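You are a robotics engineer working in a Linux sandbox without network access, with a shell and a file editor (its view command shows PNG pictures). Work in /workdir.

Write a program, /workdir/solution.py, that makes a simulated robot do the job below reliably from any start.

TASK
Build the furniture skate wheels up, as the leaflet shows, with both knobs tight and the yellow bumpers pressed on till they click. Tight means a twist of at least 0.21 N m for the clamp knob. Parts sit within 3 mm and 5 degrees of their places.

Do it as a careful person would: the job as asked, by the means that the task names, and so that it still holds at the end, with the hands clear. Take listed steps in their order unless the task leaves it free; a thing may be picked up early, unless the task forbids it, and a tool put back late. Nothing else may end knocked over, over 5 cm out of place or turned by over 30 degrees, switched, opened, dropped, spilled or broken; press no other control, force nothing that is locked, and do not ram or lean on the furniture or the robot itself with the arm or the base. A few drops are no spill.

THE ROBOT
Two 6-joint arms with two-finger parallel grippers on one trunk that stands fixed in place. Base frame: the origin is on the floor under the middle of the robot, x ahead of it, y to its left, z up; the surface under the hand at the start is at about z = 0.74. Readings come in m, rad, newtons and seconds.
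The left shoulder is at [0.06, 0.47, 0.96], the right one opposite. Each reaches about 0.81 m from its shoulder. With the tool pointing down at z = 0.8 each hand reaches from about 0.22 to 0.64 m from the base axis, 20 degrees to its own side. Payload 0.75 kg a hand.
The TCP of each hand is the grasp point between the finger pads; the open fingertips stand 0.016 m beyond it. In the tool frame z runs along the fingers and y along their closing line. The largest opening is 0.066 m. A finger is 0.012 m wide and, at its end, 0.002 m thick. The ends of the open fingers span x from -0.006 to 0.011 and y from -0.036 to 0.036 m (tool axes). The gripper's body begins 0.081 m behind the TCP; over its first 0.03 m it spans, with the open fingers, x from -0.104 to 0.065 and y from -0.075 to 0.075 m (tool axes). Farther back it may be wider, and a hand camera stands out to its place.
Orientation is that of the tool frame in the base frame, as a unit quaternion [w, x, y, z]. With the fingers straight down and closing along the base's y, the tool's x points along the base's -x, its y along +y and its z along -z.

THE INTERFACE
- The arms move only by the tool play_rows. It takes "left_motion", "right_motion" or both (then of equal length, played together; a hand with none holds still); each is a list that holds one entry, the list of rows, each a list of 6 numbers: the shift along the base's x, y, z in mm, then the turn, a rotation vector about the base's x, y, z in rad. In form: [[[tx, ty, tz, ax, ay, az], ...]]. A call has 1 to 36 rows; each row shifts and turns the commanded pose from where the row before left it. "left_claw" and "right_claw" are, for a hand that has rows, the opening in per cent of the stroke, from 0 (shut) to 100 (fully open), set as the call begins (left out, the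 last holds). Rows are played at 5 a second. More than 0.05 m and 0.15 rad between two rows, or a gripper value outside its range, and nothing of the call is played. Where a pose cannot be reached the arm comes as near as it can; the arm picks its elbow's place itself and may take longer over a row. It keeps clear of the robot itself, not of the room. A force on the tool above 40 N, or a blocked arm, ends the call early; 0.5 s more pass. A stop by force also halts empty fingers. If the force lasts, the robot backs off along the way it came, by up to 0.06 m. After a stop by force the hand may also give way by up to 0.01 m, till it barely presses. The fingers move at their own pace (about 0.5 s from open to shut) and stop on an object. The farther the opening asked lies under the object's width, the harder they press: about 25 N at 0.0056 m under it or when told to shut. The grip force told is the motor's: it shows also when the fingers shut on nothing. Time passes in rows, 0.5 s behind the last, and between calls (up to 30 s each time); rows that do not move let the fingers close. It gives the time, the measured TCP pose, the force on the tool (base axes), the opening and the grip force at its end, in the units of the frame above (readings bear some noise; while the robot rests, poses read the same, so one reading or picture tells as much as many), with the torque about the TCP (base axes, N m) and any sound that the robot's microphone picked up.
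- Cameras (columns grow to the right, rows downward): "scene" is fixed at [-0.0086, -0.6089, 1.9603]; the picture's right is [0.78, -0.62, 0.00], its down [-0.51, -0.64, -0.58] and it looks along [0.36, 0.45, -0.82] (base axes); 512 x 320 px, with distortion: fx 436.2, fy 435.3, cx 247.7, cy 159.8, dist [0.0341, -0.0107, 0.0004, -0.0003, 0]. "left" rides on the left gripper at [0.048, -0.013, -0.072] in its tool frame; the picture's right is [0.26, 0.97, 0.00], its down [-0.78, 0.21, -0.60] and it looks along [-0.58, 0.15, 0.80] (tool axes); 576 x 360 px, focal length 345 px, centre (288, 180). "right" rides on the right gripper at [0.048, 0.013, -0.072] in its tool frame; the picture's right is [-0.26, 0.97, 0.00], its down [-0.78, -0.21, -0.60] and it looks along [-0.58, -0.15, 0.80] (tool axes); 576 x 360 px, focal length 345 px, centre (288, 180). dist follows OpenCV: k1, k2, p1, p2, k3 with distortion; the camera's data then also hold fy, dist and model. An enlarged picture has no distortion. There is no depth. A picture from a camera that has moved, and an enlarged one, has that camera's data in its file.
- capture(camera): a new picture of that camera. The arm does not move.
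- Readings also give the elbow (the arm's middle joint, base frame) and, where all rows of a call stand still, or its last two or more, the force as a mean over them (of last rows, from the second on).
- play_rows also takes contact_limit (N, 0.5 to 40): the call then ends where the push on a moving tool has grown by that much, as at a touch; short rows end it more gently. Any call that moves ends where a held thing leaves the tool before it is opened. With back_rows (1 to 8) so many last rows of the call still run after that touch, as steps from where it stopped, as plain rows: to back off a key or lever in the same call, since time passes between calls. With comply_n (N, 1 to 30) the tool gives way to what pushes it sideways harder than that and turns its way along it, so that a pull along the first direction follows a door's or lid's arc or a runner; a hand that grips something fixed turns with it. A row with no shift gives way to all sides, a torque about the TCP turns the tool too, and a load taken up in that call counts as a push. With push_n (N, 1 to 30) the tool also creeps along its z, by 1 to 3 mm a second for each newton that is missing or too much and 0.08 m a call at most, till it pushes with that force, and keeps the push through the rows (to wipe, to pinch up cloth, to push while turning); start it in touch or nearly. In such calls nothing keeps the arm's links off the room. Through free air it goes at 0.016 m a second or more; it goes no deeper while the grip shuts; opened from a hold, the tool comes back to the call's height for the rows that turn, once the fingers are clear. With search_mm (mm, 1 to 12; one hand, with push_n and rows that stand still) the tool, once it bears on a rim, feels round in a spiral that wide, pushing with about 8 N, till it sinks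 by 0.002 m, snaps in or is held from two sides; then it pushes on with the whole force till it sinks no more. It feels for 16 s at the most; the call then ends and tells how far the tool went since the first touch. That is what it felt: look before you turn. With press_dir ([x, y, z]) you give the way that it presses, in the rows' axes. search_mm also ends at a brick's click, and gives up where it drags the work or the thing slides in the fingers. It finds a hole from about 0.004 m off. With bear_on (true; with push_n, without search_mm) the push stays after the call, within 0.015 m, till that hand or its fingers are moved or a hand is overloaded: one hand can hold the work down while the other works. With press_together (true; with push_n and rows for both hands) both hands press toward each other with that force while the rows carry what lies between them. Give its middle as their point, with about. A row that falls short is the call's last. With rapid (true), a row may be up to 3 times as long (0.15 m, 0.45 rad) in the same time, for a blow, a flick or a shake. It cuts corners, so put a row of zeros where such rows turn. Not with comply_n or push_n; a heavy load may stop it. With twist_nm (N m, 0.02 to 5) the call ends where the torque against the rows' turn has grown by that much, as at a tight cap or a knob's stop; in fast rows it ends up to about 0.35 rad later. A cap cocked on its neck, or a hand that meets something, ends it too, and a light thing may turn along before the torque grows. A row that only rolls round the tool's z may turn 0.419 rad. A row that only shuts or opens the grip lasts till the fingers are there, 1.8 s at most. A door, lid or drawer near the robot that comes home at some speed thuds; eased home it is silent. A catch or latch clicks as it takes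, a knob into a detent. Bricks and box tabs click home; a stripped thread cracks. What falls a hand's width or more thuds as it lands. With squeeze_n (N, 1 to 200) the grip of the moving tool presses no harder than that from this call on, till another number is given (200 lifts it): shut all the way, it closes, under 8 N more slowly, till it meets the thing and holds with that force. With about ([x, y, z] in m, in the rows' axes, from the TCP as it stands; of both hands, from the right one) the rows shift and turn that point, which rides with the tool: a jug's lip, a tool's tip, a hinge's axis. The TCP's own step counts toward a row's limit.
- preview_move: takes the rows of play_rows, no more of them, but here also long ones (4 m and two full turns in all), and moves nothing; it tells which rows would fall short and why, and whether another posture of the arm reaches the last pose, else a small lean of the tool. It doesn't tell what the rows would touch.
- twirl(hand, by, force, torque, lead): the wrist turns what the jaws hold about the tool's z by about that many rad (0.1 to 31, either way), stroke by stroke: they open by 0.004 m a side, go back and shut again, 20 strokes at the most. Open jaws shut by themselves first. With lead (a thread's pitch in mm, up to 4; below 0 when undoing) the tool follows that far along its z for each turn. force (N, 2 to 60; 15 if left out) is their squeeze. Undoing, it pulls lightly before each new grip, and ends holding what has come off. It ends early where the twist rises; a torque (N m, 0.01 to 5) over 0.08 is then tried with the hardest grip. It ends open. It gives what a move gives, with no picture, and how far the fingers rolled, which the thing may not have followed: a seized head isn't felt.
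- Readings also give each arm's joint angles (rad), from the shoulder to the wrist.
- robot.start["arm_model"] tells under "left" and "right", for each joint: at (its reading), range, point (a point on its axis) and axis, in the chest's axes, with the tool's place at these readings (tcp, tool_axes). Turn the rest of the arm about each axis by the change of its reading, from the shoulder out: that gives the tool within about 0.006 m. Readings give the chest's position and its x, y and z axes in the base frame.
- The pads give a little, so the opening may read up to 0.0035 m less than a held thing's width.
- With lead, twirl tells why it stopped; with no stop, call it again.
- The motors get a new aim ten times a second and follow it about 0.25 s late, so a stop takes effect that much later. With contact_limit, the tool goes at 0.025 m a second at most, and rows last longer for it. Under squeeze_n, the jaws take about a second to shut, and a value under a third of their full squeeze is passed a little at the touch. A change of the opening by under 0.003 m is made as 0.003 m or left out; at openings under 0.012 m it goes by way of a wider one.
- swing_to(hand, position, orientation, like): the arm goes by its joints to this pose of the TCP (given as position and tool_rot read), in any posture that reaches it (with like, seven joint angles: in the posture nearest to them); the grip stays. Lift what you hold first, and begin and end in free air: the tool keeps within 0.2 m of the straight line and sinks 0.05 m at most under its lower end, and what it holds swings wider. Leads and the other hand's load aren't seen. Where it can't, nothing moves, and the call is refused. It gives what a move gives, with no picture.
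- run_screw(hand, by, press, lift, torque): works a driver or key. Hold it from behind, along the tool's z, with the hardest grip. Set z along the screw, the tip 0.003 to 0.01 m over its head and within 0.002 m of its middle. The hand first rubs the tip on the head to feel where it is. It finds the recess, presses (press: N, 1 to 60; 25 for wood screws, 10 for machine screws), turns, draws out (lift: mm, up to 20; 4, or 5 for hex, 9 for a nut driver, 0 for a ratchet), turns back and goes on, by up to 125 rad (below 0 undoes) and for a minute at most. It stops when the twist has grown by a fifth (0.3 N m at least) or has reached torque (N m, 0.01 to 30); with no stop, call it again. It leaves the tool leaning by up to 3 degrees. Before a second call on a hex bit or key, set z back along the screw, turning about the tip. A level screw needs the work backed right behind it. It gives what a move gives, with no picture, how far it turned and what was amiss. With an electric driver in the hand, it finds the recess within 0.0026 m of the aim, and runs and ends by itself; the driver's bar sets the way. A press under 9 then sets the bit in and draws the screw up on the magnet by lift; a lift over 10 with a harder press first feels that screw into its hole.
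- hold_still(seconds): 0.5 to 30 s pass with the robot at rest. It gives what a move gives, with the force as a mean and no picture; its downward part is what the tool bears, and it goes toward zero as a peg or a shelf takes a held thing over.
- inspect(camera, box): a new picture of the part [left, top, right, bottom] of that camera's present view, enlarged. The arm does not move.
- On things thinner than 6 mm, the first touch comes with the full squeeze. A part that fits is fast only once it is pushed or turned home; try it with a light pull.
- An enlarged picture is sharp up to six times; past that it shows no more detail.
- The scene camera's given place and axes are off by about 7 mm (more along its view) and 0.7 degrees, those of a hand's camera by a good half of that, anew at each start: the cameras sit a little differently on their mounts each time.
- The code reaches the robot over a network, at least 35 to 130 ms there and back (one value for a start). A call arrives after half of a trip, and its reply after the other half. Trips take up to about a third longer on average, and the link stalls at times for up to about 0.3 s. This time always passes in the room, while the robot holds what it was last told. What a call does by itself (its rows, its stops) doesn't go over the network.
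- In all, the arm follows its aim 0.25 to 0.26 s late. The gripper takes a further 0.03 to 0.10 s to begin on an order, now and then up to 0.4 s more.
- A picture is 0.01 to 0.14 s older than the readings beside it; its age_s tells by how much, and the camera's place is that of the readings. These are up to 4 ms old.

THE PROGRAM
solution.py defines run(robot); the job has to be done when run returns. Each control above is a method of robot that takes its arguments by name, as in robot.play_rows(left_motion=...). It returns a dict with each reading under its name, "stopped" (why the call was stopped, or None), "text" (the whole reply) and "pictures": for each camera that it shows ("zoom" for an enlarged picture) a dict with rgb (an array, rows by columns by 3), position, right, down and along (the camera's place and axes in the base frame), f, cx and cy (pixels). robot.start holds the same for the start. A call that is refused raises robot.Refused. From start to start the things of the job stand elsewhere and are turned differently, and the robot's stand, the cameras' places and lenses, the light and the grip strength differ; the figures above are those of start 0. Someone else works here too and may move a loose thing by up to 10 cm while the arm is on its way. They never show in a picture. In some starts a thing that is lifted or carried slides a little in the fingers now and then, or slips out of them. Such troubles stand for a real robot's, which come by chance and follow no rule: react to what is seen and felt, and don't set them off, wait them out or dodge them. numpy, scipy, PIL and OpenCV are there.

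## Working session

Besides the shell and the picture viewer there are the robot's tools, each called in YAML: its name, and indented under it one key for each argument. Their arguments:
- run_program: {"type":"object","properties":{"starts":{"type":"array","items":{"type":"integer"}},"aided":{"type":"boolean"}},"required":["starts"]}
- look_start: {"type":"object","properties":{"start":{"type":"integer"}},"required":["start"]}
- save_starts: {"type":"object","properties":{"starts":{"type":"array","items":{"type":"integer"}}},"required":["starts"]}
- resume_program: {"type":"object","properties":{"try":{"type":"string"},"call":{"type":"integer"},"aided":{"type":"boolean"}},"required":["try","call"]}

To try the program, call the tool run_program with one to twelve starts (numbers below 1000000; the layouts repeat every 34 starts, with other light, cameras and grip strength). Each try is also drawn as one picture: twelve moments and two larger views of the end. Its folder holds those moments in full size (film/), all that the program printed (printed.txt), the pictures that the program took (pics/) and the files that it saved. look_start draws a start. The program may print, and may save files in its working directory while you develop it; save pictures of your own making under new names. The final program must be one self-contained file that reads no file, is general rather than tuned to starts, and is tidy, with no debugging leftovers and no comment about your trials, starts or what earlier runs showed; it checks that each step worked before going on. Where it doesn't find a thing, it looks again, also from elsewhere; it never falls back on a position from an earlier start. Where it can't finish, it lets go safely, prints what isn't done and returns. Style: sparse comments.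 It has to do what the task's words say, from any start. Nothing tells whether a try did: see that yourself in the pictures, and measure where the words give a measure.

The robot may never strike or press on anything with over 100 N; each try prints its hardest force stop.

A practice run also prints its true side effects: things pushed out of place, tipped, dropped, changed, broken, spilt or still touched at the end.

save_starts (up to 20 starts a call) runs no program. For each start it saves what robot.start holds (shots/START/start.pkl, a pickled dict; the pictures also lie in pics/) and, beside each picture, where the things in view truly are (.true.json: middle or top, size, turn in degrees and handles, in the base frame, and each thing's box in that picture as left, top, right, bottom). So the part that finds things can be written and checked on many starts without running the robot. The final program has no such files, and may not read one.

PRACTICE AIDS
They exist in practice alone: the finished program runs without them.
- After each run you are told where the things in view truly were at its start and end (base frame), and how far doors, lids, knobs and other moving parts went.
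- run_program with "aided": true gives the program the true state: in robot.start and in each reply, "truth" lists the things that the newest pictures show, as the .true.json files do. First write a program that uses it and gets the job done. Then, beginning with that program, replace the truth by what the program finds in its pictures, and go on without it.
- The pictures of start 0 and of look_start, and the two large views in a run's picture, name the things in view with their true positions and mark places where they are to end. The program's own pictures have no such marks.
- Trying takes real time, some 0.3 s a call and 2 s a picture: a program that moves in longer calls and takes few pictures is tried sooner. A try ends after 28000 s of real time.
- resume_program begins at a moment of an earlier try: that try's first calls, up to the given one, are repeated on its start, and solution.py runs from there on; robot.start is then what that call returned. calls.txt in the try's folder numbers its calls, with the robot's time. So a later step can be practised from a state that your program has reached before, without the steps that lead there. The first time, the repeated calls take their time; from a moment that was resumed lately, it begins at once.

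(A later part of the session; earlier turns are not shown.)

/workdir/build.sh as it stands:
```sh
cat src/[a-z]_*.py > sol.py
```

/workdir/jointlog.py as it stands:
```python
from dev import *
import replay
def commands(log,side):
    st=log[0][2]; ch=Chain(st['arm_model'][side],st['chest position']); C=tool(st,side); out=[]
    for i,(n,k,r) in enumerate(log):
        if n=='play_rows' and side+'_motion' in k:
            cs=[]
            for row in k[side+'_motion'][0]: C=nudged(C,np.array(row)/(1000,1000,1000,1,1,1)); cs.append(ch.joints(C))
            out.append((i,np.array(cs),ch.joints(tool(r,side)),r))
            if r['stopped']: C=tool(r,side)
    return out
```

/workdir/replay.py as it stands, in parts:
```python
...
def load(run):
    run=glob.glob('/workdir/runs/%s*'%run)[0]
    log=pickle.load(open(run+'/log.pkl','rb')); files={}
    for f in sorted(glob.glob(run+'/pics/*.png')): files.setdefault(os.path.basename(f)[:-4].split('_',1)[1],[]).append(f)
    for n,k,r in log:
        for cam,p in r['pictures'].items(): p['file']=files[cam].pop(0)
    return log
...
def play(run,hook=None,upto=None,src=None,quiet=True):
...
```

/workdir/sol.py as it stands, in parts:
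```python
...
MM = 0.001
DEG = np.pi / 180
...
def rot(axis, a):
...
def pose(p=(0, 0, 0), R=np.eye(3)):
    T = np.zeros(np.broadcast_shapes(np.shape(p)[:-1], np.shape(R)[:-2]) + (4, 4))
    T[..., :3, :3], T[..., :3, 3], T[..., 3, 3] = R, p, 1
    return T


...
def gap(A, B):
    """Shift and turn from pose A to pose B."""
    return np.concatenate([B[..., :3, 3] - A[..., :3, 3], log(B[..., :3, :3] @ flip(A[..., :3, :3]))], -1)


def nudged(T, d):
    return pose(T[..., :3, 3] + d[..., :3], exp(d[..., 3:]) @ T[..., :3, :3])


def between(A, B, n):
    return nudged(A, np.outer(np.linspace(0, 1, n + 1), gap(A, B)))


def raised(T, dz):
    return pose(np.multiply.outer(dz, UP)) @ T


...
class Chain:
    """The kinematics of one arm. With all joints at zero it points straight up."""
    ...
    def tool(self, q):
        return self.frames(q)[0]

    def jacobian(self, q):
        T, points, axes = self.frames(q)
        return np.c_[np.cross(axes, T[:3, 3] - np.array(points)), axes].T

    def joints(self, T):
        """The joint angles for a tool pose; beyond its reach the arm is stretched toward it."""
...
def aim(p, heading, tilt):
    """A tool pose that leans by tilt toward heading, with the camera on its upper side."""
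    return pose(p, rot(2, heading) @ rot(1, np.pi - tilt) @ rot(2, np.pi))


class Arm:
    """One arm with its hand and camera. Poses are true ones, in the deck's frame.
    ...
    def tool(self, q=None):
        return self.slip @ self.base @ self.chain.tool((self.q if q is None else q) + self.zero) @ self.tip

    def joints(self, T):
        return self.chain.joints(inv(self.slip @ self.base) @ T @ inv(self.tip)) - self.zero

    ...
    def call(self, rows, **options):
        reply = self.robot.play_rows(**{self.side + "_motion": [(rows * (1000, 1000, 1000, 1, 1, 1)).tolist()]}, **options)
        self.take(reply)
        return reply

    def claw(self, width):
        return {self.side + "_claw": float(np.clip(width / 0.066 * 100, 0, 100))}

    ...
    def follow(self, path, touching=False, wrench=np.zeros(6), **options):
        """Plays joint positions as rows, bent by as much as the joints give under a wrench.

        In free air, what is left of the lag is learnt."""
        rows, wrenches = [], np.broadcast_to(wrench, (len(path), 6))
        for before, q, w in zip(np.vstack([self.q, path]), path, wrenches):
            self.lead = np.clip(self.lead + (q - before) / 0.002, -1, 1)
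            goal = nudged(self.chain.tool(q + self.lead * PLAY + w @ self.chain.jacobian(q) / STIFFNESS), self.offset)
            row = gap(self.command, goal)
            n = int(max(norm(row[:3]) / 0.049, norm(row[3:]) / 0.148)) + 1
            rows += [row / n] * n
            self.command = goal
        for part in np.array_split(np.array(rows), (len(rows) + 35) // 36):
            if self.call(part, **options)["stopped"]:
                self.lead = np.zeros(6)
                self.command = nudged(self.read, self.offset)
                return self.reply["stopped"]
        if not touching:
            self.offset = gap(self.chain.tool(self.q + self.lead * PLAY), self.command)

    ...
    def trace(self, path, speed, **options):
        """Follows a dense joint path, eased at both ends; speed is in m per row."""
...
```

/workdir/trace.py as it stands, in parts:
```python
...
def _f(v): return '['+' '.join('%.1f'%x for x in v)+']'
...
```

```bash
cd /workdir && head -45 runs/011_start1/printed.txt
```

```text
A0 c   19 -113   98   -4   20   14 |q  20.2 -62.7  59.8  -3.2  67.9   4.1 |p -20.9  -3.4  15.3 |F [20.5, 17.1, -3.5]
A1 c    0    0    0    0    0    0 |q   6.1  30.7 -55.9   1.1  67.0 -10.1 |p  -4.4  -0.4  -3.7 |F [-18.6, -16.2, 0.5]
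A0 c   19 -113   98   -4   20   14 |q  19.1 -50.9  39.7  -0.9  77.5   3.8 |p -19.5  -2.9  14.3 |F [22.1, 18.7, -2.7]
A1 c    0    0    0    0    0    0 |q   5.3  16.0 -24.9  -1.0  46.0  -2.8 |p  -5.0  -1.4  -4.0 |F [-18.7, -14.7, 0.3]
A0 c   19 -113   98   -4   20   14 |q  19.2 -62.0  56.9  -0.2  67.5   6.1 |p -20.4  -3.1  15.7 |F [20.2, 16.2, -2.5]
A1 c    0    0    0    0    0    0 |q   5.3  19.8 -33.8  -3.3  50.8  -3.5 |p  -4.2  -1.4  -3.4 |F [-19.0, -15.2, 0.7]
A0 c   19 -113   98   -4   20   14 |q  22.6 -58.8  48.4  -0.1  73.3   5.8 |p -21.2  -1.1  16.4 |F [19.9, 16.5, -3.0]
A1 c    0    0    0    0    0    0 |q   5.1  20.0 -33.4  -0.4  55.8  -5.3 |p  -5.2  -1.9  -4.1 |F [-17.7, -14.0, 0.9]
A0 c   19 -113   98   -4   20   14 |q  22.2 -61.6  58.1  -1.2  63.6   8.2 |p -21.1  -1.3  15.3 |F [20.7, 16.2, -2.5]
A1 c    0    0    0    0    0    0 |q   6.6  17.4 -29.3  -2.5  50.6  -2.1 |p  -5.3  -1.0  -3.5 |F [-15.6, -12.4, 0.9]
B c    0    0    0    0    0    0 |q   6.5  18.0 -30.4  -2.4  51.1  -2.4 |p  -5.2  -1.0  -3.5 |F [-12.5, -9.1, 2.0]
B c    0    0    0    0    0    0 |q   6.4  18.6 -31.3  -2.3  51.3  -2.6 |p  -5.1  -1.0  -3.6 |F [-11.8, -7.7, 1.4]
A2 c    0    0    0    0    0    0 |q   5.3  12.5 -17.0  -4.7  47.3  -1.2 |p  -5.8  -2.9  -4.4 |F [-18.0, -13.1, 1.2]
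A2 c    0    0    0    0    0    0 |q   6.0   8.0  -8.4  -4.0  45.0   0.2 |p  -6.9  -3.0  -4.5 |F [-17.1, -13.1, 1.9]
A2 c    0    0    0    0    0    0 |q   7.8  12.9 -20.5  -3.4  46.8   0.5 |p  -6.2  -0.9  -3.5 |F [-16.4, -12.8, 1.6]
A2 c    0    0    0    0    0    0 |q   7.1  14.8 -21.3  -5.0  49.7  -0.0 |p  -6.2  -1.9  -4.5 |F [-17.7, -14.9, 1.4]
D c    0    2    3   -1   -5    2 |q   6.6  16.4 -24.0  -3.1  46.5  -0.7 |p  -5.5  -1.2  -4.5 |F [-12.1, -8.9, 1.4]
D c    0    4    5   -1   -9    3 |q   7.3  19.3 -22.2  -5.5  43.6   1.8 |p  -5.7  -1.2  -6.7 |F [-13.9, -10.7, 2.1]
D c    0    6    8   -2  -13    5 |q   6.5  23.2 -28.6  -3.1  44.1  -2.2 |p  -5.0  -0.8  -7.1 |F [-7.7, -5.4, 3.4]
D c    0    9   10   -3  -18    6 |q   6.1  29.3 -23.8  -2.7  37.5  -2.1 |p  -5.5  -1.2 -12.4 |F [-11.0, -9.3, 2.2]
D c    0   11   13   -4  -22    8 |q   6.1  31.5 -28.9  -1.0  33.6  -0.5 |p  -4.5   0.1 -11.9 |F [4.3, 2.9, 3.2]
D c    0   13   15   -4  -27    9 |q   6.2  31.2 -18.8  -2.1  24.0   0.8 |p  -4.9  -0.1 -14.7 |F [6.2, 5.5, 2.8]
U c    0   11   13   -4  -22    8 |q   6.5  29.8 -15.3  -4.1  23.5   2.1 |p  -5.2  -0.5 -14.9 |F [-9.2, -7.6, 0.8]
U c    0    6    8   -2  -13    5 |q   6.6  31.3 -18.0  -4.3  30.4   3.0 |p  -5.8  -1.2 -15.3 |F [-9.5, -8.4, 0.0]
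U c    0    2    3   -1   -5    2 |q   6.5  31.0 -17.8  -4.3  36.6   4.0 |p  -6.6  -2.1 -15.5 |F [-2.8, -3.4, -2.3]
U c    0   -2   -3    1    5   -2 |q   6.4  29.8 -17.5  -3.9  45.4   0.3 |p  -7.7  -3.3 -15.3 |F [-8.6, -7.0, -3.0]
U c    0   -6   -9    2   14   -5 |q   6.2  29.2 -22.5  -2.9  53.2  -4.3 |p  -7.8  -3.6 -13.6 |F [-5.9, -4.9, -3.9]
U c    0   -9  -15    4   23   -8 |q   5.9  30.2 -39.7   0.9  70.4  -8.6 |p  -7.5  -3.3  -9.3 |F [-5.3, -4.8, -3.7]
U c    0  -13  -22    5   33  -11 |q   5.4  28.9 -54.6   2.8  82.8 -13.8 |p  -6.5  -2.8  -3.9 |F [-2.2, -0.8, -4.1]
U c    0  -16  -29    7   43  -15 |q   5.3  30.5 -60.6   3.4  95.6 -16.5 |p  -7.4  -3.8  -3.5 |F [-3.8, -2.8, -6.1]
U c    0  -19  -37    8   53  -18 |q   6.1  27.9 -57.7   1.6  96.9 -15.5 |p  -7.9  -4.0  -2.8 |F [1.8, 0.1, -6.3]
U c    0  -21  -46    9   64  -22 |q   5.9  25.7 -59.0   4.0 103.8 -21.9 |p  -8.6  -4.4  -1.4 |F [0.8, 0.5, -6.5]
A2 c    0    0    0    0    0    0 |q   6.0   3.7   3.1  -3.5  36.8   2.3 |p  -7.5  -3.1  -5.4 |F [-17.7, -13.7, 1.4]
J1 c    2    0    0    0    0    0 |q   6.1   6.9  -2.1  -3.2  38.7   1.7 |p  -7.2  -2.8  -5.7 |F [-18.4, -14.3, 0.0]
J1 c    4    0    0    0    0    0 |q   6.1   7.7  -4.1  -3.0  39.8   1.4 |p  -7.1  -2.7  -5.6 |F [-14.5, -11.9, 2.1]
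J1 c    6    0   -0    0    0    0 |q   7.3  12.1 -13.0  -4.6  43.4   3.9 |p  -6.7  -1.8  -5.4 |F [-15.6, -14.3, 0.1]
J1 c    8    0   -0    0    0   -0 |q   7.6  16.6 -23.0  -0.2  48.2  -2.7 |p  -6.6  -0.7  -5.2 |F [-17.7, -15.4, -0.1]
J1 c   10    0    0   -0    0    0 |q   9.8  20.9 -32.5  -0.2  53.8  -2.2 |p  -6.9   0.7  -4.9 |F [-18.5, -15.5, 0.6]
J1 c   12    0    0    0    0    0 |q  12.5  24.3 -37.9  -0.4  56.2  -2.0 |p  -7.6   2.3  -5.3 |F [-10.6, -9.5, 1.1]
J1 c   10    0    0   -0    0    0 |q  13.3  24.2 -37.3  -0.4  55.6  -3.2 |p  -7.9   2.7  -5.4 |F [-2.4, -2.7, 1.8]
J1 c    8    0   -0    0    0   -0 |q  12.4  22.1 -33.2   1.4  51.8  -5.7 |p  -7.8   2.6  -5.4 |F [-6.0, -4.6, 2.0]
J1 c    6    0   -0    0    0    0 |q  12.5  23.0 -26.9   0.7  44.7  -5.3 |p  -8.0   2.6  -7.8 |F [8.7, 7.6, 1.7]
J1 c    4    0    0    0    0    0 |q   8.7  23.9 -26.8   1.4  45.7  -7.3 |p  -6.9   0.4  -8.5 |F [2.9, 2.7, 1.9]
J1 c    2    0    0    0    0    0 |q   8.6  25.4 -31.3  -0.1  53.5  -4.5 |p  -7.1  -0.4  -8.2 |F [-16.4, -13.5, -0.2]
J1 c   -0    0    0    0    0    0 |q   8.5  25.8 -32.6   0.1  54.2  -4.9 |p  -7.0  -0.4  -8.1 |F [-15.9, -13.1, 0.6]
```

```bash
cd /workdir && cat > t.py <<'E'
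from jointlog import *
log=replay.load('011'); f=lambda v,s=1000,p='%4.0f':' '.join(p%x for x in v*s)
st=log[0][2]; ch=Chain(st['arm_model']['right'],st['chest position']); q0=ch.joints(aim(np.array([0.6,-0.105,0.84]),0,25*DEG)); print(q0)
for i,c,q,r in commands(log,'right'):
    ja=np.array(r['right_joint angles'])[[0,1,3,4,5,6]]
    if i in range(2,12) or i in range(17,24) or i in range(35,52): print(i,'c',f(c[-1]-q0),'|q',f(q-q0),'|ja',f(ja-q0),'| elbow',r['right_elbow'])
E
python3 t.py
```

```text
[ 0.68  1.02  0.7  -0.3   1.09 -2.37]
2 c   19 -113   98   -4   20   14 |q   20  -63   60   -3   68    4 |ja   21  -60   56   -5   70    4 | elbow [0.2749, -0.2901, 1.0829]
3 c    0    0    0    0    0    0 |q    6   31  -56    1   67  -10 |ja    6   30  -56    0   67  -11 | elbow [0.285, -0.2871, 1.057]
4 c   19 -113   98   -4   20   14 |q   19  -51   40   -1   77    4 |ja   20  -50   37    0   79    3 | elbow [0.276, -0.2899, 1.0799]
5 c    0    0    0    0    0    0 |q    5   16  -25   -1   46   -3 |ja    6   18  -28   -2   48   -4 | elbow [0.2838, -0.2881, 1.0612]
6 c   19 -113   98   -4   20   14 |q   19  -62   57   -0   67    6 |ja   20  -62   59   -2   65    6 | elbow [0.275, -0.291, 1.0829]
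7 c    0    0    0    0    0    0 |q    5   20  -34   -3   51   -4 |ja    6   22  -37   -3   53   -6 | elbow [0.285, -0.2881, 1.06]
8 c   19 -113   98   -4   20   14 |q   23  -59   48   -0   73    6 |ja   23  -60   52   -2   70    6 | elbow [0.2751, -0.2899, 1.083]
9 c    0    0    0    0    0    0 |q    5   20  -33   -0   56   -5 |ja    6   22  -37   -3   56   -4 | elbow [0.2849, -0.2881, 1.0589]
10 c   19 -113   98   -4   20   14 |q   22  -62   58   -1   64    8 |ja   23  -59   52   -2   67    8 | elbow [0.2751, -0.29, 1.0819]
11 c    0    0    0    0    0    0 |q    7   17  -29   -3   51   -2 |ja    7   18  -31   -3   51   -3 | elbow [0.2841, -0.2879, 1.0601]
17 c    0    0    0    0    0    0 |q    7   15  -21   -5   50   -0 |ja    7   15  -19   -5   48   -1 | elbow [0.2839, -0.288, 1.062]
18 c    0    2    3   -1   -5    2 |q    7   16  -24   -3   46   -1 |ja    7   16  -23   -5   46   -1 | elbow [0.2841, -0.288, 1.0611]
19 c    0    4    5   -1   -9    3 |q    7   19  -22   -5   44    2 |ja    7   20  -23   -5   44   -1 | elbow [0.2841, -0.2881, 1.06]
20 c    0    6    8   -2  -13    5 |q    6   23  -29   -3   44   -2 |ja    7   22  -24   -5   39   -1 | elbow [0.2841, -0.2881, 1.06]
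21 c    0    9   10   -3  -18    6 |q    6   29  -24   -3   37   -2 |ja    7   30  -24   -5   37   -1 | elbow [0.285, -0.287, 1.057]
22 c    0   11   13   -4  -22    8 |q    6   32  -29   -1   34   -0 |ja    7   30  -24   -5   30    3 | elbow [0.285, -0.287, 1.057]
23 c    0   13   15   -4  -27    9 |q    6   31  -19   -2   24    1 |ja    7   30  -17   -5   22    3 | elbow [0.285, -0.287, 1.057]
35 c    2    0    0    0    0    0 |q    6    7   -2   -3   39    2 |ja    7    8   -3   -5   39    3 | elbow [0.2831, -0.2892, 1.0631]
36 c    4    0   -0    0    0   -0 |q    6    8   -4   -3   40    1 |ja    7    8   -5   -5   39    3 | elbow [0.2831, -0.2892, 1.0631]
37 c    6    0   -0   -0    0    0 |q    7   12  -13   -5   43    4 |ja    7   11  -10   -5   41    3 | elbow [0.2837, -0.2883, 1.062]
38 c    8    0   -0    0    0   -0 |q    8   17  -23   -0   48   -3 |ja    7   16  -21   -2   46   -4 | elbow [0.2839, -0.2881, 1.061]
39 c   10    0    0   -0    0   -0 |q   10   21  -33   -0   54   -2 |ja    9   20  -30    0   51   -4 | elbow [0.284, -0.2869, 1.0601]
40 c   12    0    0   -0    0    0 |q   13   24  -38   -0   56   -2 |ja   13   23  -37    0   55   -4 | elbow [0.2841, -0.2861, 1.0588]
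41 c   10    0    0   -0    0   -0 |q   13   24  -37   -0   56   -3 |ja   13   23  -37    0   55   -4 | elbow [0.2841, -0.2861, 1.0588]
42 c    8    0   -0   -0    0   -0 |q   12   22  -33    1   52   -6 |ja   13   23  -37    0   53   -4 | elbow [0.2841, -0.2861, 1.0588]
43 c    6    0   -0   -0    0   -0 |q   13   23  -27    1   45   -5 |ja   13   25  -30    0   46   -4 | elbow [0.2841, -0.2861, 1.0588]
44 c    4    0    0   -0    0    0 |q    9   24  -27    1   46   -7 |ja    9   25  -28    0   44   -8 | elbow [0.2838, -0.2869, 1.059]
45 c    2    0    0   -0   -0    0 |q    9   25  -31   -0   54   -5 |ja    9   25  -30   -2   49   -4 | elbow [0.2838, -0.2869, 1.059]
46 c    0    0    0   -0   -0   -0 |q    8   26  -33    0   54   -5 |ja    9   25  -30   -2   51   -4 | elbow [0.2838, -0.2869, 1.059]
47 c   -2    0    0   -0   -0    0 |q    6   23  -29    0   53   -5 |ja    7   25  -30   -2   51   -4 | elbow [0.2848, -0.288, 1.059]
48 c   -4    0    0   -0   -0   -0 |q    5   22  -26   -2   49   -2 |ja    6   25  -31   -2   51   -4 | elbow [0.2851, -0.288, 1.058]
49 c    0   -0    0   -0   -0    0 |q    8   16  -23   -5   48    1 |ja    9   16  -24   -5   48   -1 | elbow [0.2839, -0.2877, 1.0612]
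50 c   -0    0    0   -0    4   -0 |q    7   20  -26   -3   45   -2 |ja    7   18  -23   -5   42   -1 | elbow [0.2841, -0.2879, 1.0599]
51 c   -0    0    0   -0    8   -0 |q    6   18  -22   -3   57   -2 |ja    7   18  -23   -5   56    1 | elbow [0.2841, -0.2879, 1.0599]
```

```bash
cd /workdir && sed -n '/PLAN clamp/,$p' runs/010_start5/printed.txt | grep -v ' look \|settle\|! None' | sed 's/ eff.*//; s/shown 1.00 //' | cut -c1-150 | sed -n '12,32p'; cat > t.py <<'E'
from jointlog import *
f=lambda v,s=1/DEG,p='%4.0f':' '.join(p%x for x in v*s)
for run,ids in (('010_start1',(167,169)),('010_start5',(154,156,157,159,160,163))):
  log=replay.load(run)
  st=log[0][2]; ch=Chain(st['arm_model']['right'],st['chest position'])
  for i,c,q,r in commands(log,'right'):
    if i in ids:
        print(run,i,'end q',f(q),'pos',r['right_position'])
        for x in c[::2]: print('     ',f(x),'|',f(ch.tool(x)[:3,3],1000))
E
python3 t.py | head -70
```

```text
153 210.8   turned 4 miss [-0.8 0.9 -2.2 -0.0 -1.2 -1.5] F [10.8, 6.7, -2.0] M [-0.48, -0.05, 0.07] w 30.0
154 210.8   held clamp knob sc 0.78 n 40 at [0.2 -84.9 22.0] yaw 41 lean 2.2 x [-0.1 0.1 0.3 1.2 -1.1 -0.5]
154 210.8   part off [-0.2 -0.1 -8.0 -2.1 -0.7 -0.0]
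157 213.9   refit clamp knob sc 0.87 n 43 at [-0.1 -86.7 23.3] yaw 43 lean 3.3 x [0.4 -0.5 1.3 -3.8 2.1 1.3]
157 213.9   part off [0.1 1.7 -9.3 1.7 -2.8 -0.0]
sweep 19 0.0
159 222.7   refit clamp knob sc 0.63 n 44 at [-0.3 -85.5 21.4] yaw 43 lean 1.3 x [-0.8 0.4 -1.9 2.3 -1.7 0.3]
160 224.1   start 0 miss [-0.7 -2.1 -4.7 -1.0 0.9 0.3] F [-13.0, -9.6, 1.0] M [-0.06, 0.22, 0.03] w 40.0
161 225.8   grip miss [0.9 -1.0 -4.0 -0.6 0.6 0.6] F [-2.5, -1.6, 7.4] M [-0.19, 0.36, -0.03] w 30.2
162 231.4   end miss [2.6 2.6 -3.4 4.5 12.4 -0.5] F [-10.7, -9.0, -8.6] M [0.22, -0.01, 0.01] w 30.8
164 238.7   start 1 miss [0.2 1.8 -11.6 -0.5 0.5 0.3] F [-8.3, -6.0, 2.1] M [-0.02, 0.2, -0.03] w 40.0
165 241.6   grip miss [0.4 0.6 -11.7 -0.3 0.6 -0.1] F [-15.8, -11.5, 1.0] M [0.21, -0.2, 0.0] w 0.0
166 247.2   end miss [-9.8 5.6 -12.6 4.9 13.6 0.1] F [-12.7, -10.4, 9.4] M [0.12, -0.12, 0.11] w 0.0
167 247.2   refit clamp knob sc 0.47 n 28 shown 0.86 at [-0.4 -84.7 22.7] yaw 59 lean 0.1 x [-0.4 0.3 0.4 0.1 0.0 16.3]
169 ! stopped in row 20 (right hand): the force on the tool passed its limit at 40 N (the readings are from after the stop); the commanded pose is now
169 253.0   start 2 miss [4.1 -17.4 -12.7 -7.8 2.8 65.1] F [13.2, 10.2, 3.1] M [-0.15, 0.14, -0.02] w 39.8
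170 256.2   grip miss [3.1 -16.9 -13.4 -8.2 3.3 65.6] F [14.5, 10.7, 3.5] M [-0.29, 0.17, 0.02] w 0.0
171 264.1   end miss [-0.2 -4.7 -13.6 -2.0 11.3 0.2] F [10.6, 9.1, 7.1] M [-0.01, 0.27, -0.01] w 0.0
173 271.9   start 3 miss [1.3 0.3 -10.2 6.2 2.0 1.7] F [-13.5, -9.5, 0.5] M [0.14, -0.14, -0.01] w 40.0
174 273.4   grip miss [0.7 0.4 -9.6 6.1 2.1 1.3] F [-5.8, -5.1, 0.6] M [0.2, -0.21, 0.02] w 30.0
175 ! stopped in row 13 (right hand): the torque grew by the amount asked; the commanded pose is now the measured one ['stops so far: 2, the hardest a
010_start1 167 end q   46   66   15  -21   97  -85 pos [0.5269, -0.0885, 0.8877]
        46   60   34  -22   82  -80 |  534  -88  858
        46   59   32  -22   85  -81 |  531  -87  878
        46   58   29  -22   88  -82 |  529  -86  898
        46   60   27  -22   90  -83 |  526  -88  890
010_start1 169 end q   39   64   26    1   98  -70 pos [0.5019, -0.112, 0.837]
        46   61   29  -22   92  -83 |  517  -97  865
        46   64   32  -21   98  -85 |  491 -128  826
        44   61   32  -17   96  -81 |  502 -120  850
        41   59   32   -9   92  -73 |  517 -111  866
        38   57   33   -0   87  -66 |  532 -103  880
        36   56   35    4   83  -63 |  536 -102  876
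010_start5 156 end q   31   34   75    9   54  167 pos [0.5309, -0.1635, 0.8868]
        30   37   81   13   41  163 |  532 -163  837
        30   35   80   13   44  163 |  534 -163  861
        30   33   80   12   46  164 |  534 -165  881
        29   32   79   12   48  164 |  533 -166  892
010_start5 160 end q   33   53   49    3   78  -87 pos [0.5336, -0.1514, 0.8347]
        31   49   56    7   72  -91 |  533 -155  836
        33   51   55    1   71  -86 |  533 -154  820
010_start5 163 end q   36   46   63  -10   65  101 pos [0.5326, -0.1615, 0.8301]
        36   46   63   -9   64  101 |  535 -162  828
```

```bash
cd /workdir && grep -n '^[0-9 ]*! stop' runs/010_start5/printed.txt | cut -c1-120; cat > t.py <<'E'
from jointlog import *
def hook(m,i,what,*a):
    if what in('look',) and (i%5==0 or i>150) or what.startswith(('start','end','grip')):
        arm=a[0]; print(i,what,'off',(arm.offset*m._S).round(1),'zero',(arm.zero/DEG).round(1),'tip',(gap(np.eye(4),arm.tip)*m._S).round(1),'q',(arm.q/DEG).round(),file=sys.stderr)
import sys
m=replay.play('010_start5',hook,166)
E
python3 t.py 2>&1 | cut -c1-220
```

```text
119: 87 ! stopped in row 8 (right hand): the force on the tool passed its limit at 40 N (the readings are from after the
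285:169 ! stopped in row 20 (right hand): the force on the tool passed its limit at 40 N (the readings are from after th
296:175 ! stopped in row 13 (right hand): the torque grew by the amount asked; the commanded pose is now the measured on
10 look off [ 3.9  0.1  2.2  0.3 -2.3  0.5] zero [ 0.2 -0.2  0.2 -2.1 -0.7  0.4] tip [-0.6 -0.2  0.2 -0.1  0.3  0. ] q [   4.    4.  109.  -24.   40. -134.]
20 look off [ 4.5  2.4  8.3  0.  -0.9  0.7] zero [ 0.2 -0.2  0.3 -2.3 -0.7  0.6] tip [-0.8 -0.3  0.  -0.   0.3  0. ] q [16. 51. 53.  8. 95. 16.]
45 look off [ 7.7  5.4 15.9  0.9 -1.3  0.2] zero [ 0.2 -0.3  0.4 -2.3 -0.7  0.8] tip [-0.1 -0.4  0.   0.1  0.3  0. ] q [32. 56. 47. 14. 94. 30.]
50 look off [ 4.   3.  11.5  0.4 -0.8  0.2] zero [ 0.2 -0.2  0.4 -2.3 -0.7  0.8] tip [-0.1 -0.3  0.   0.1  0.3  0. ] q [32. 56. 49. 14. 92. 30.]
55 look off [ 4.3  3.4 11.5  1.5 -2.7  0.3] zero [ 0.2 -0.2  0.4 -2.3 -0.7  0.8] tip [-0.1 -0.3  0.1  0.1  0.3  0. ] q [  18.   42.   68.   -6.   54. -159.]
90 look off [-20.7  17.2 -29.4  -2.7   3.9   4. ] zero [ 0.2 -0.1  0.5 -2.4 -0.8  1. ] tip [-0.2 -0.1 -0.2 -0.1  0.3  0. ] q [36. 46. 65. -5. 64. 38.]
100 look off [-21.1  16.4 -30.6  -3.3   4.1   3.4] zero [ 0.2 -0.2  0.4 -2.4 -0.6  0.9] tip [-0.6 -0.2  0.8 -0.1  0.3  0. ] q [ 38.  44.  77. -16.  47.  49.]
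105 look off [-21.2  14.2 -41.5   6.7   0.2   4.6] zero [ 0.2 -0.2  0.4 -2.4 -0.6  0.9] tip [-0.7 -0.3  1.  -0.1  0.3  0. ] q [ 20.  10. 128.  17.  41. 110.]
125 look off [-22.   14.8 -35.7   4.7   2.6   5.3] zero [ 0.2 -0.   0.4 -2.3 -0.7  1. ] tip [-0.6 -0.1  0.7 -0.   0.3  0. ] q [25. 36. 88. 23. 62. 74.]
150 look off [-20.9  15.3 -31.5   6.6  -3.    5.5] zero [ 0.2  0.   0.3 -2.2 -0.7  1. ] tip [-0.5  0.1  0.4  0.   0.2  0. ] q [ 29.  38.  78.  15.  47. 141.]
152 look off [-20.9  15.3 -31.5   6.6  -3.    5.5] zero [ 0.2  0.   0.3 -2.2 -0.7  1. ] tip [-0.5  0.1  0.4  0.1  0.2  0. ] q [ 29.  40.  78.  16.  46. 140.]
154 look off [-20.9  15.3 -31.5   6.6  -3.    5.5] zero [ 0.2  0.1  0.3 -2.2 -0.7  1. ] tip [-0.4  0.1  0.4  0.1  0.2  0. ] q [ 31.  39.  80.   8.  43. 166.]
157 look off [-24.2  13.5 -34.7   6.3  -4.7   5.2] zero [ 0.2  0.1  0.3 -2.2 -0.7  1. ] tip [-0.4  0.2  0.4  0.1  0.2  0. ] q [ 31.  34.  75.   9.  54. 167.]
159 look off [-22.6  15.  -30.2  -1.   -8.4   3.9] zero [ 0.2  0.1  0.3 -2.2 -0.7  1. ] tip [-0.3  0.2  0.4  0.1  0.2  0. ] q [ 30.  51.  50.  11.  80. -93.]
160 start 0 off [-23.5  12.9 -34.9  -2.1  -7.5   4.2] zero [ 0.2  0.1  0.3 -2.2 -0.7  0.9] tip [-0.2  0.2  0.3  0.1  0.2  0. ] q [ 33.  53.  49.   3.  78. -87.]
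161 grip off [-23.5  12.9 -34.9  -2.1  -7.5   4.2] zero [ 0.2  0.1  0.3 -2.2 -0.7  0.9] tip [-0.2  0.2  0.3  0.1  0.2  0. ] q [ 33.  53.  49.   3.  79. -86.]
162 end off [-23.5  12.9 -34.9  -2.1  -7.5   4.2] zero [ 0.2  0.1  0.3 -2.2 -0.7  0.9] tip [-0.2  0.2  0.3  0.1  0.2  0. ] q [ 36.  46.  63. -10.  65. 101.]
164 start 1 off [-23.2  14.8 -46.   -2.5  -7.    4.5] zero [ 0.2  0.1  0.3 -2.2 -0.7  0.9] tip [-0.2  0.2  0.3  0.1  0.2  0. ] q [ 33.  52.  48.   3.  80. -87.]
165 grip off [-23.2  14.8 -46.   -2.5  -7.    4.5] zero [ 0.2  0.1  0.3 -2.2 -0.7  0.9] tip [-0.2  0.2  0.3  0.1  0.2  0. ] q [ 33.  53.  48.   2.  80. -87.]
166 end off [-23.2  14.8 -46.   -2.5  -7.    4.5] zero [ 0.2  0.1  0.3 -2.2 -0.7  0.9] tip [-0.2  0.2  0.3  0.1  0.2  0. ] q [ 36.  47.  60. -11.  66. 101.]
```

```bash
cd /workdir && awk '$1>=70 && $1<=100' runs/010_start5/printed.txt | grep -v '! None' | sed 's/ eff.*//; s/shown 1.00 //; s/ sd .*//' | cut -c1-170 | head -40
```

```text
 71 102.7 look right share 0.65 n 284 x [-0.5 -0.2 1.0 0.3 -0.3 0.1]
 71 102.7   refit castor sc 0.98 n 200 at [64.3 -84.4 -0.6] yaw -0 lean 0.3 x [0.3 0.2 -0.4 0.1 0.4 -0.0]
 71 102.7   part off [-0.3 -0.6 0.6 0.2 -0.3 0.2]
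 71 102.7 PLAN keeper bar [0.0 -85.0 2.0] right cost 1.1 from [107.7 -419.2 -12.4]  lean 11 q [  0  56  53  -9  69 -38] -> lean 5 q [32 57 47  5 80 31]
 73 107.7 look right share 0.99 n 44 x [-0.5 -1.3 -0.0 -0.2 -0.0 -0.0]
 73 107.7   refit keeper bar sc 0.72 n 118 at [109.3 -418.6 -15.1] yaw 42 lean 6.7 x [2.0 0.4 -2.7 1.5 3.2 -0.2]
 75 110.1   at grasp miss [2.8 -0.9 2.7 -0.0 -0.1 -0.3] F [5.4, 0.1, 3.0] M [0.06, 0.18, -0.07] w 49.6
 76 111.7   settle miss [-1.7 1.2 0.7 0.1 0.2 0.3] F [6.1, -0.5, 2.5] M [0.11, 0.21, -0.05] w 49.6
 77 113.2   settle miss [1.1 0.1 1.2 0.1 -0.4 -0.3] F [-6.9, -0.4, 2.6] M [-0.02, 0.21, -0.04] w 49.6
 78 114.2   width 0.0312
 81 120.4   settle miss [-0.7 1.2 1.7 -0.0 -0.2 0.2] F [2.1, 2.2, 3.2] M [-0.04, 0.23, -0.04] w 31.2
 82 120.4 look right share 0.72 n 116 x [0.4 0.7 1.3 0.4 0.7 -0.2]
 82 120.4   held keeper bar sc 0.90 n 207 shown 0.98 at [6.1 -87.3 24.9] yaw -1 lean 12.5 x [4.5 -0.4 -5.3 1.8 -11.9 -0.5]
 82 120.4   part off [-6.1 2.3 8.1 -1.5 12.4 0.6]
 83 122.6   settle miss [28.2 20.2 -1.3 3.8 -5.1 0.1] F [-7.0, -3.5, 1.0] M [0.09, -0.21, -0.05] w 31.2
 84 124.2   settle miss [25.8 29.7 6.8 3.6 -6.3 2.3] F [-8.4, -7.1, 10.4] M [0.25, -0.22, -0.14] w 31.4
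 85 124.9   settle miss [28.8 30.4 12.9 3.7 -6.5 2.3] F [25.9, 9.0, 25.8] M [0.23, -0.11, -0.34] w 31.2
 86 124.9 look right share 0.42 n 106 x [-0.3 -0.2 -0.4 -0.1 -0.4 -0.0]
 86 124.9   held keeper bar sc 0.95 n 169 shown 0.97 at [-31.4 -115.7 24.6] yaw -3 lean 32.4 x [3.0 0.6 3.3 0.8 10.1 -0.4]
 86 124.9   part off [31.4 30.7 8.4 2.7 -32.2 3.2]
 87 ! stopped in row 8 (right hand): the force on the tool passed its limit at 40 N (the readings are from after the stop); the commanded pose is now the measured one ['s
 87 127.2   settle miss [7.8 25.9 28.3 3.8 -5.3 1.3] F [9.4, 5.4, -6.8] M [0.15, -0.17, -0.05] w 29.2
 88 129.0   settle miss [0.9 0.1 -4.4 -0.6 -0.4 -0.2] F [1.8, 1.7, 3.6] M [-0.04, 0.28, -0.03] w 29.2
 89 130.5   settle miss [1.0 1.0 2.2 0.4 -0.0 -0.3] F [-5.9, -3.9, 1.7] M [0.18, -0.18, 0.02] w 29.2
 90 130.5 look right share 0.80 n 146 x [-1.0 0.5 0.4 0.0 0.0 -0.2]
 90 130.5   held keeper bar sc 0.79 n 183 shown 0.96 at [-2.9 -86.0 40.1] yaw 1 lean 10.6 x [-1.8 0.1 9.6 3.3 -4.7 0.6]
 90 130.5   part off [2.9 1.0 -7.1 -2.7 -10.3 -1.0]
 91 132.6   settle miss [0.2 -0.3 -2.0 -0.7 0.1 -1.0] F [3.4, 1.5, 3.0] M [-0.07, 0.22, -0.12] w 29.2
 92 134.1   settle miss [-0.8 -0.1 0.2 -0.1 0.4 -0.1] F [1.5, 1.5, 2.9] M [-0.14, 0.25, -0.07] w 29.2
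 93 135.7   settle miss [0.7 0.4 -0.8 0.3 -0.1 0.1] F [0.9, 1.7, 2.8] M [-0.02, 0.15, -0.1] w 29.2
 94 135.7 look right share 0.86 n 134 x [-1.1 0.3 0.7 0.0 0.0 0.0]
 94 135.7   held keeper bar sc 0.85 n 159 shown 0.92 at [1.4 -86.4 32.3] yaw -0 lean 4.3 x [1.6 -0.6 -1.2 -4.0 -0.4 0.1]
 94 135.7   part off [-1.4 1.4 0.7 4.3 0.3 0.3]
 95 137.4   settle miss [1.5 -0.9 1.5 0.1 -0.3 0.2] F [-1.0, -0.6, 3.2] M [-0.03, 0.17, -0.09] w 29.2
 96 139.0   settle miss [-0.8 0.6 -0.2 -0.1 0.1 0.1] F [0.2, 1.5, 3.9] M [-0.09, 0.26, -0.1] w 29.2
 97 140.5   settle miss [-1.0 -0.4 0.3 -0.1 0.0 0.1] F [-1.4, -0.7, 2.5] M [0.01, 0.12, -0.05] w 29.2
 98 140.5 look right share 0.84 n 146 x [-0.9 0.4 0.3 -0.1 -0.1 0.1]
 98 140.5   held keeper bar sc 0.79 n 156 shown 0.93 at [0.6 -84.7 33.4] yaw -0 lean 1.1 x [-0.5 0.1 0.3 0.9 0.1 -0.1]
 98 140.5   part off [-0.6 -0.3 -0.4 -1.1 -0.1 0.3]
 99 143.3   down miss [-2.5 0.8 -11.8 -0.4 0.9 -0.3] F [-9.3, -6.1, 19.4] M [0.13, 0.4, 0.01] w 29.2
```

View /workdir/runs/010_start5/film.png

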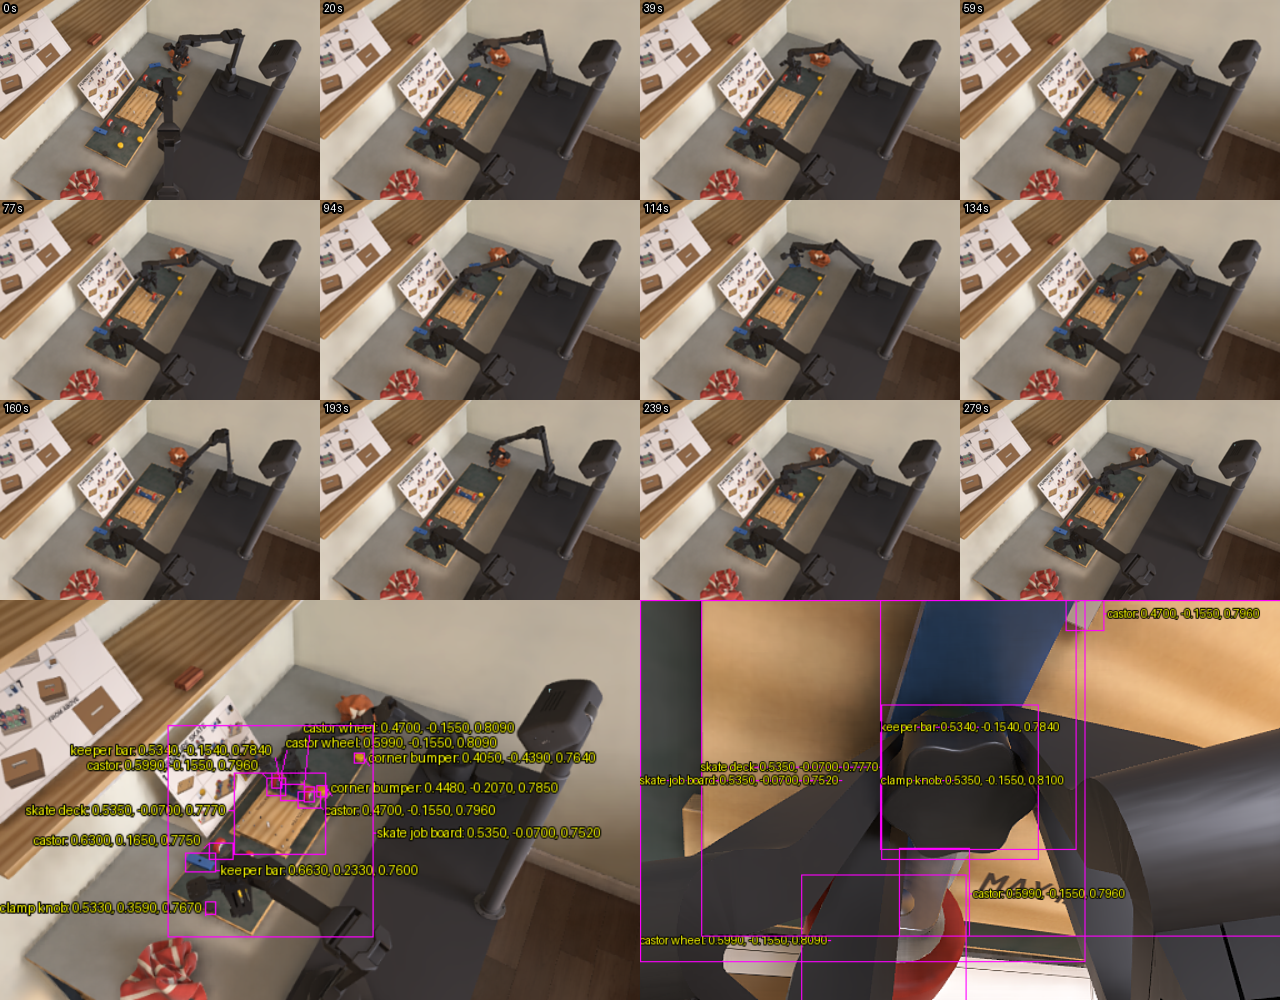

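```bash
cd /workdir && awk '$1>=100 && $1<=104' runs/010_start5/printed.txt | grep -v '! None\|look' | sed 's/ eff.*//; s/shown 1.00 //; s/ sd .*//' | cut -c1-150 | head; cat > show.py <<'E'
import replay,cv2,sys,numpy as np
log=replay.load(sys.argv[1]); ids=[int(a) for a in sys.argv[2:]]; ims=[]
for i in ids:
    while not log[i][2]['pictures']: i+=1
    im=cv2.imread(list(log[i][2]['pictures'].values())[0]['file']); cv2.putText(im,str(i),(5,20),0,0.7,(0,255,0),2); ims.append(im)
n=3 if len(ims)>4 else 2
ims+=[ims[0]*0]*(-len(ims)%n)
cv2.imwrite('v/m.png',np.vstack([np.hstack(ims[i:i+n]) for i in range(0,len(ims),n)]))
E
python3 show.py 010_start1 94 97 100 && cp v/m.png v/m2.png && python3 show.py 010_start5 98 100 103 && python3 -c "
import cv2,numpy as np
a,b=cv2.imread('v/m2.png'),cv2.imread('v/m.png')
r=lambda a:np.hstack([a[:360],a[360:,:576]])
cv2.imwrite('v/m.png',np.vstack([r(a),r(b)]))"
```

```text
100 143.3   held keeper bar sc 0.81 n 87 shown 0.92 at [3.9 -85.6 14.2] yaw 0 lean 1.0 x [1.6 -0.1 -0.5 -0.6 -0.0 0.1]
100 143.3   part off [-3.9 0.6 -12.2 -0.1 1.0 -0.5]
103 147.3   refit keeper bar sc 0.89 n 73 at [5.3 -84.6 3.1] yaw 0 lean 1.6 x [1.4 1.1 -11.1 -1.0 -0.2 -0.5]
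103 147.3   part off [-5.3 -0.4 -1.1 1.0 1.2 -0.0]
103 147.3 PLAN bumper [-87.0 -137.0 0.0] right cost 0.4 from [-186.2 -248.0 -32.1]  lean 20 q [ 15  20 134  50  25  70] -> lean 20 q [24 37 89 26 58 7
```

View /workdir/v/m.png

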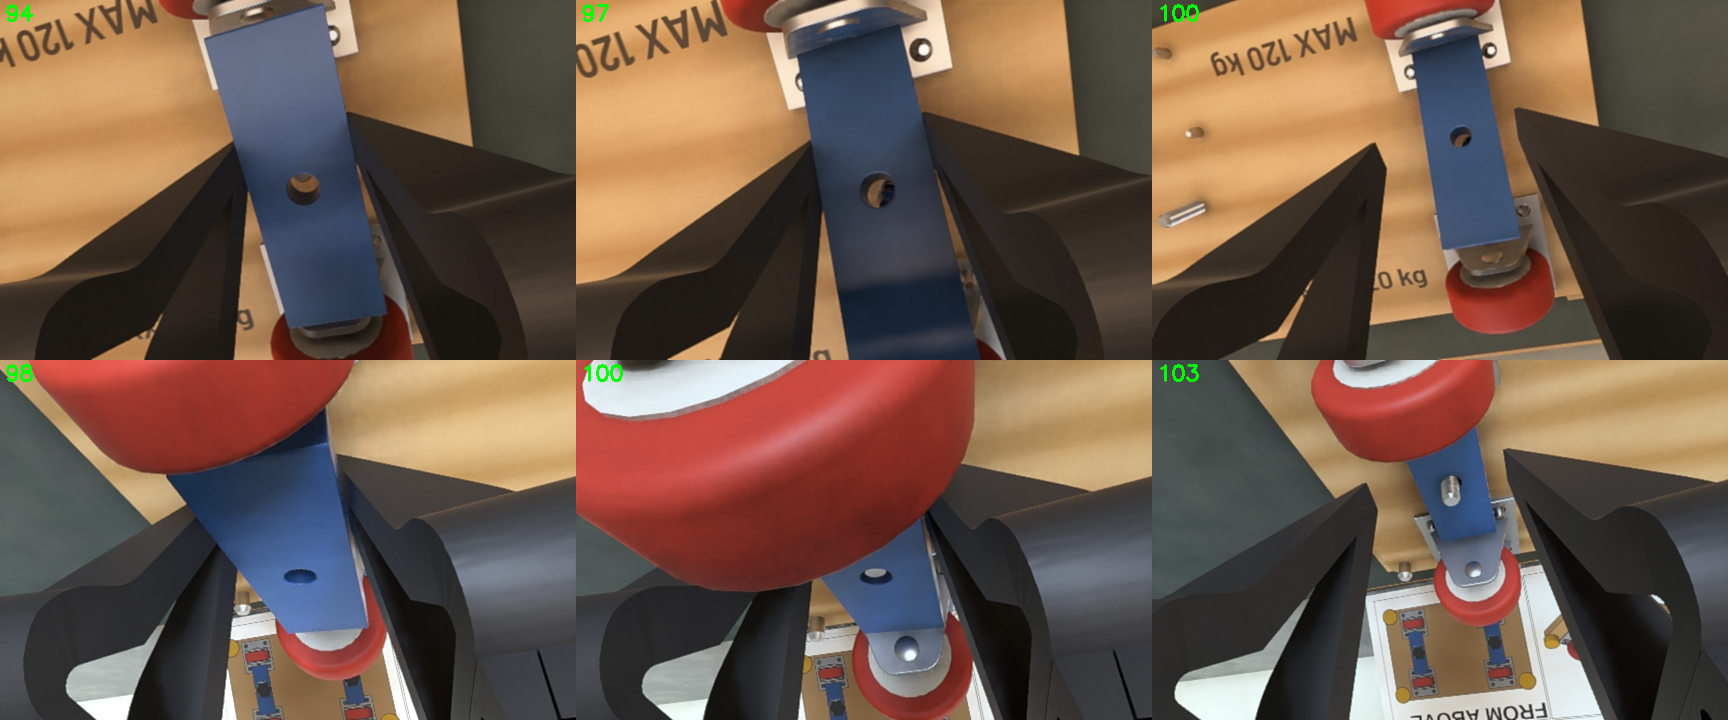

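```bash
cd /workdir && sed -i 's/self.command = nudged(self.read, self.offset)/self.command = self.read/' src/d_kin.py && sh build.sh && python3 - <<'E'
import pickle
key={s:pickle.load(open(f'shots/{s}/start.pkl','rb'))['pictures']['scene']['position'][0] for s in (1,9,13,19)}
open('exp.py','w').write('''
KEY=%r
def experiment(robot):
    k=int(np.argmin([abs(robot.start['pictures']['scene']['position'][0]-x) for x in KEY]))
    arm=Arm(robot,'right',robot.start); ch=arm.chain
    T=[aim(np.array([0.6,-0.105,0.83]),0,25*DEG),aim(np.array([0.6,-0.105,0.83]),0,45*DEG),aim(np.array([0.535,-0.105,0.83]),0.3,20*DEG),aim(np.array([0.535,-0.105,0.83]),0.3,40*DEG)][k]
    arm.trace(np.linspace(arm.q,arm.joints(raised(T,0.04)),30),0.03,**arm.claw(0.05))
    q0=ch.joints(T); print(k,(q0/DEG).round()); Rz=rot(2,-q0[0]); rng=np.random.default_rng(k)
    def go(*poses):
        rows=[]
        for P in poses: rows.append(gap(arm.command,P)); arm.command=P
        arm.call(np.array(rows))
    off=arm.offset.copy()
    def approach(G,h): go(*[nudged(raised(G,(h+d)*MM),off) for d in (25,45,45,33,22,13,6,2,0)])
    out={}
    def err(G,h): return gap(arm.read,raised(G,h*MM))
    for n in range(7):
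      for S in 'ABCD':
        G=pose(np.r_[rng.normal(0,1.5,2),0]*MM)@T; L=[]
        if S=='A':
            for _ in range(2): approach(G,0); e=err(G,0); off+=e*(0.6 if n else 1); L.append(e)
        else:
            base=off.copy(); approach(T,12); e=err(G,12); L.append(e); o=off.copy(); lead=np.zeros(6); P=nudged(raised(T,12*MM),off)
            for h in (8,4,0):
                d=e*(0.8,0.8,0,0,0,0)
                if S=='B': P2=nudged(raised(P,-4*MM),d)
                else:
                    J=ch.jacobian(arm.q); dq=np.zeros(6)
                    dq[[0,4]]=np.linalg.solve(J[:2][:,[0,4]],d[:2])
                    if S=='D':
                        new=np.where(abs(dq)>0.0005*np.array([1,1,1,1,3,1]),np.sign(dq),lead); dq=dq+(new-lead)*np.array([2,0,0,0,0,0])/1000; lead=new
                    P2=nudged(raised(P,-4*MM),J@dq)
                go(between(P,P2,2)[1],P2); P=P2; e=err(G,h); L.append(e)
        out.setdefault(S,[]).append([Rz@e[:3]*1000 for e in L])
    for S,v in out.items():
        v=np.array(v)[1:]; print(S,' | '.join('%%s/%%s'%%(_f(v[:,i].mean(0)),_f(np.sqrt((v[:,i]**2).mean(0)))) for i in range(v.shape[1])))
'''%[float(v) for v in key.values()])
E
sed -i "s/print('\\\\n'\*40+/print('\\\\n'*PAD+/; s/^_S=/PAD=0\n_S=/" trace.py; cat sol.py trace.py exp.py > solution.py; python3 -c "import solution"
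```

```text
(no output)
```

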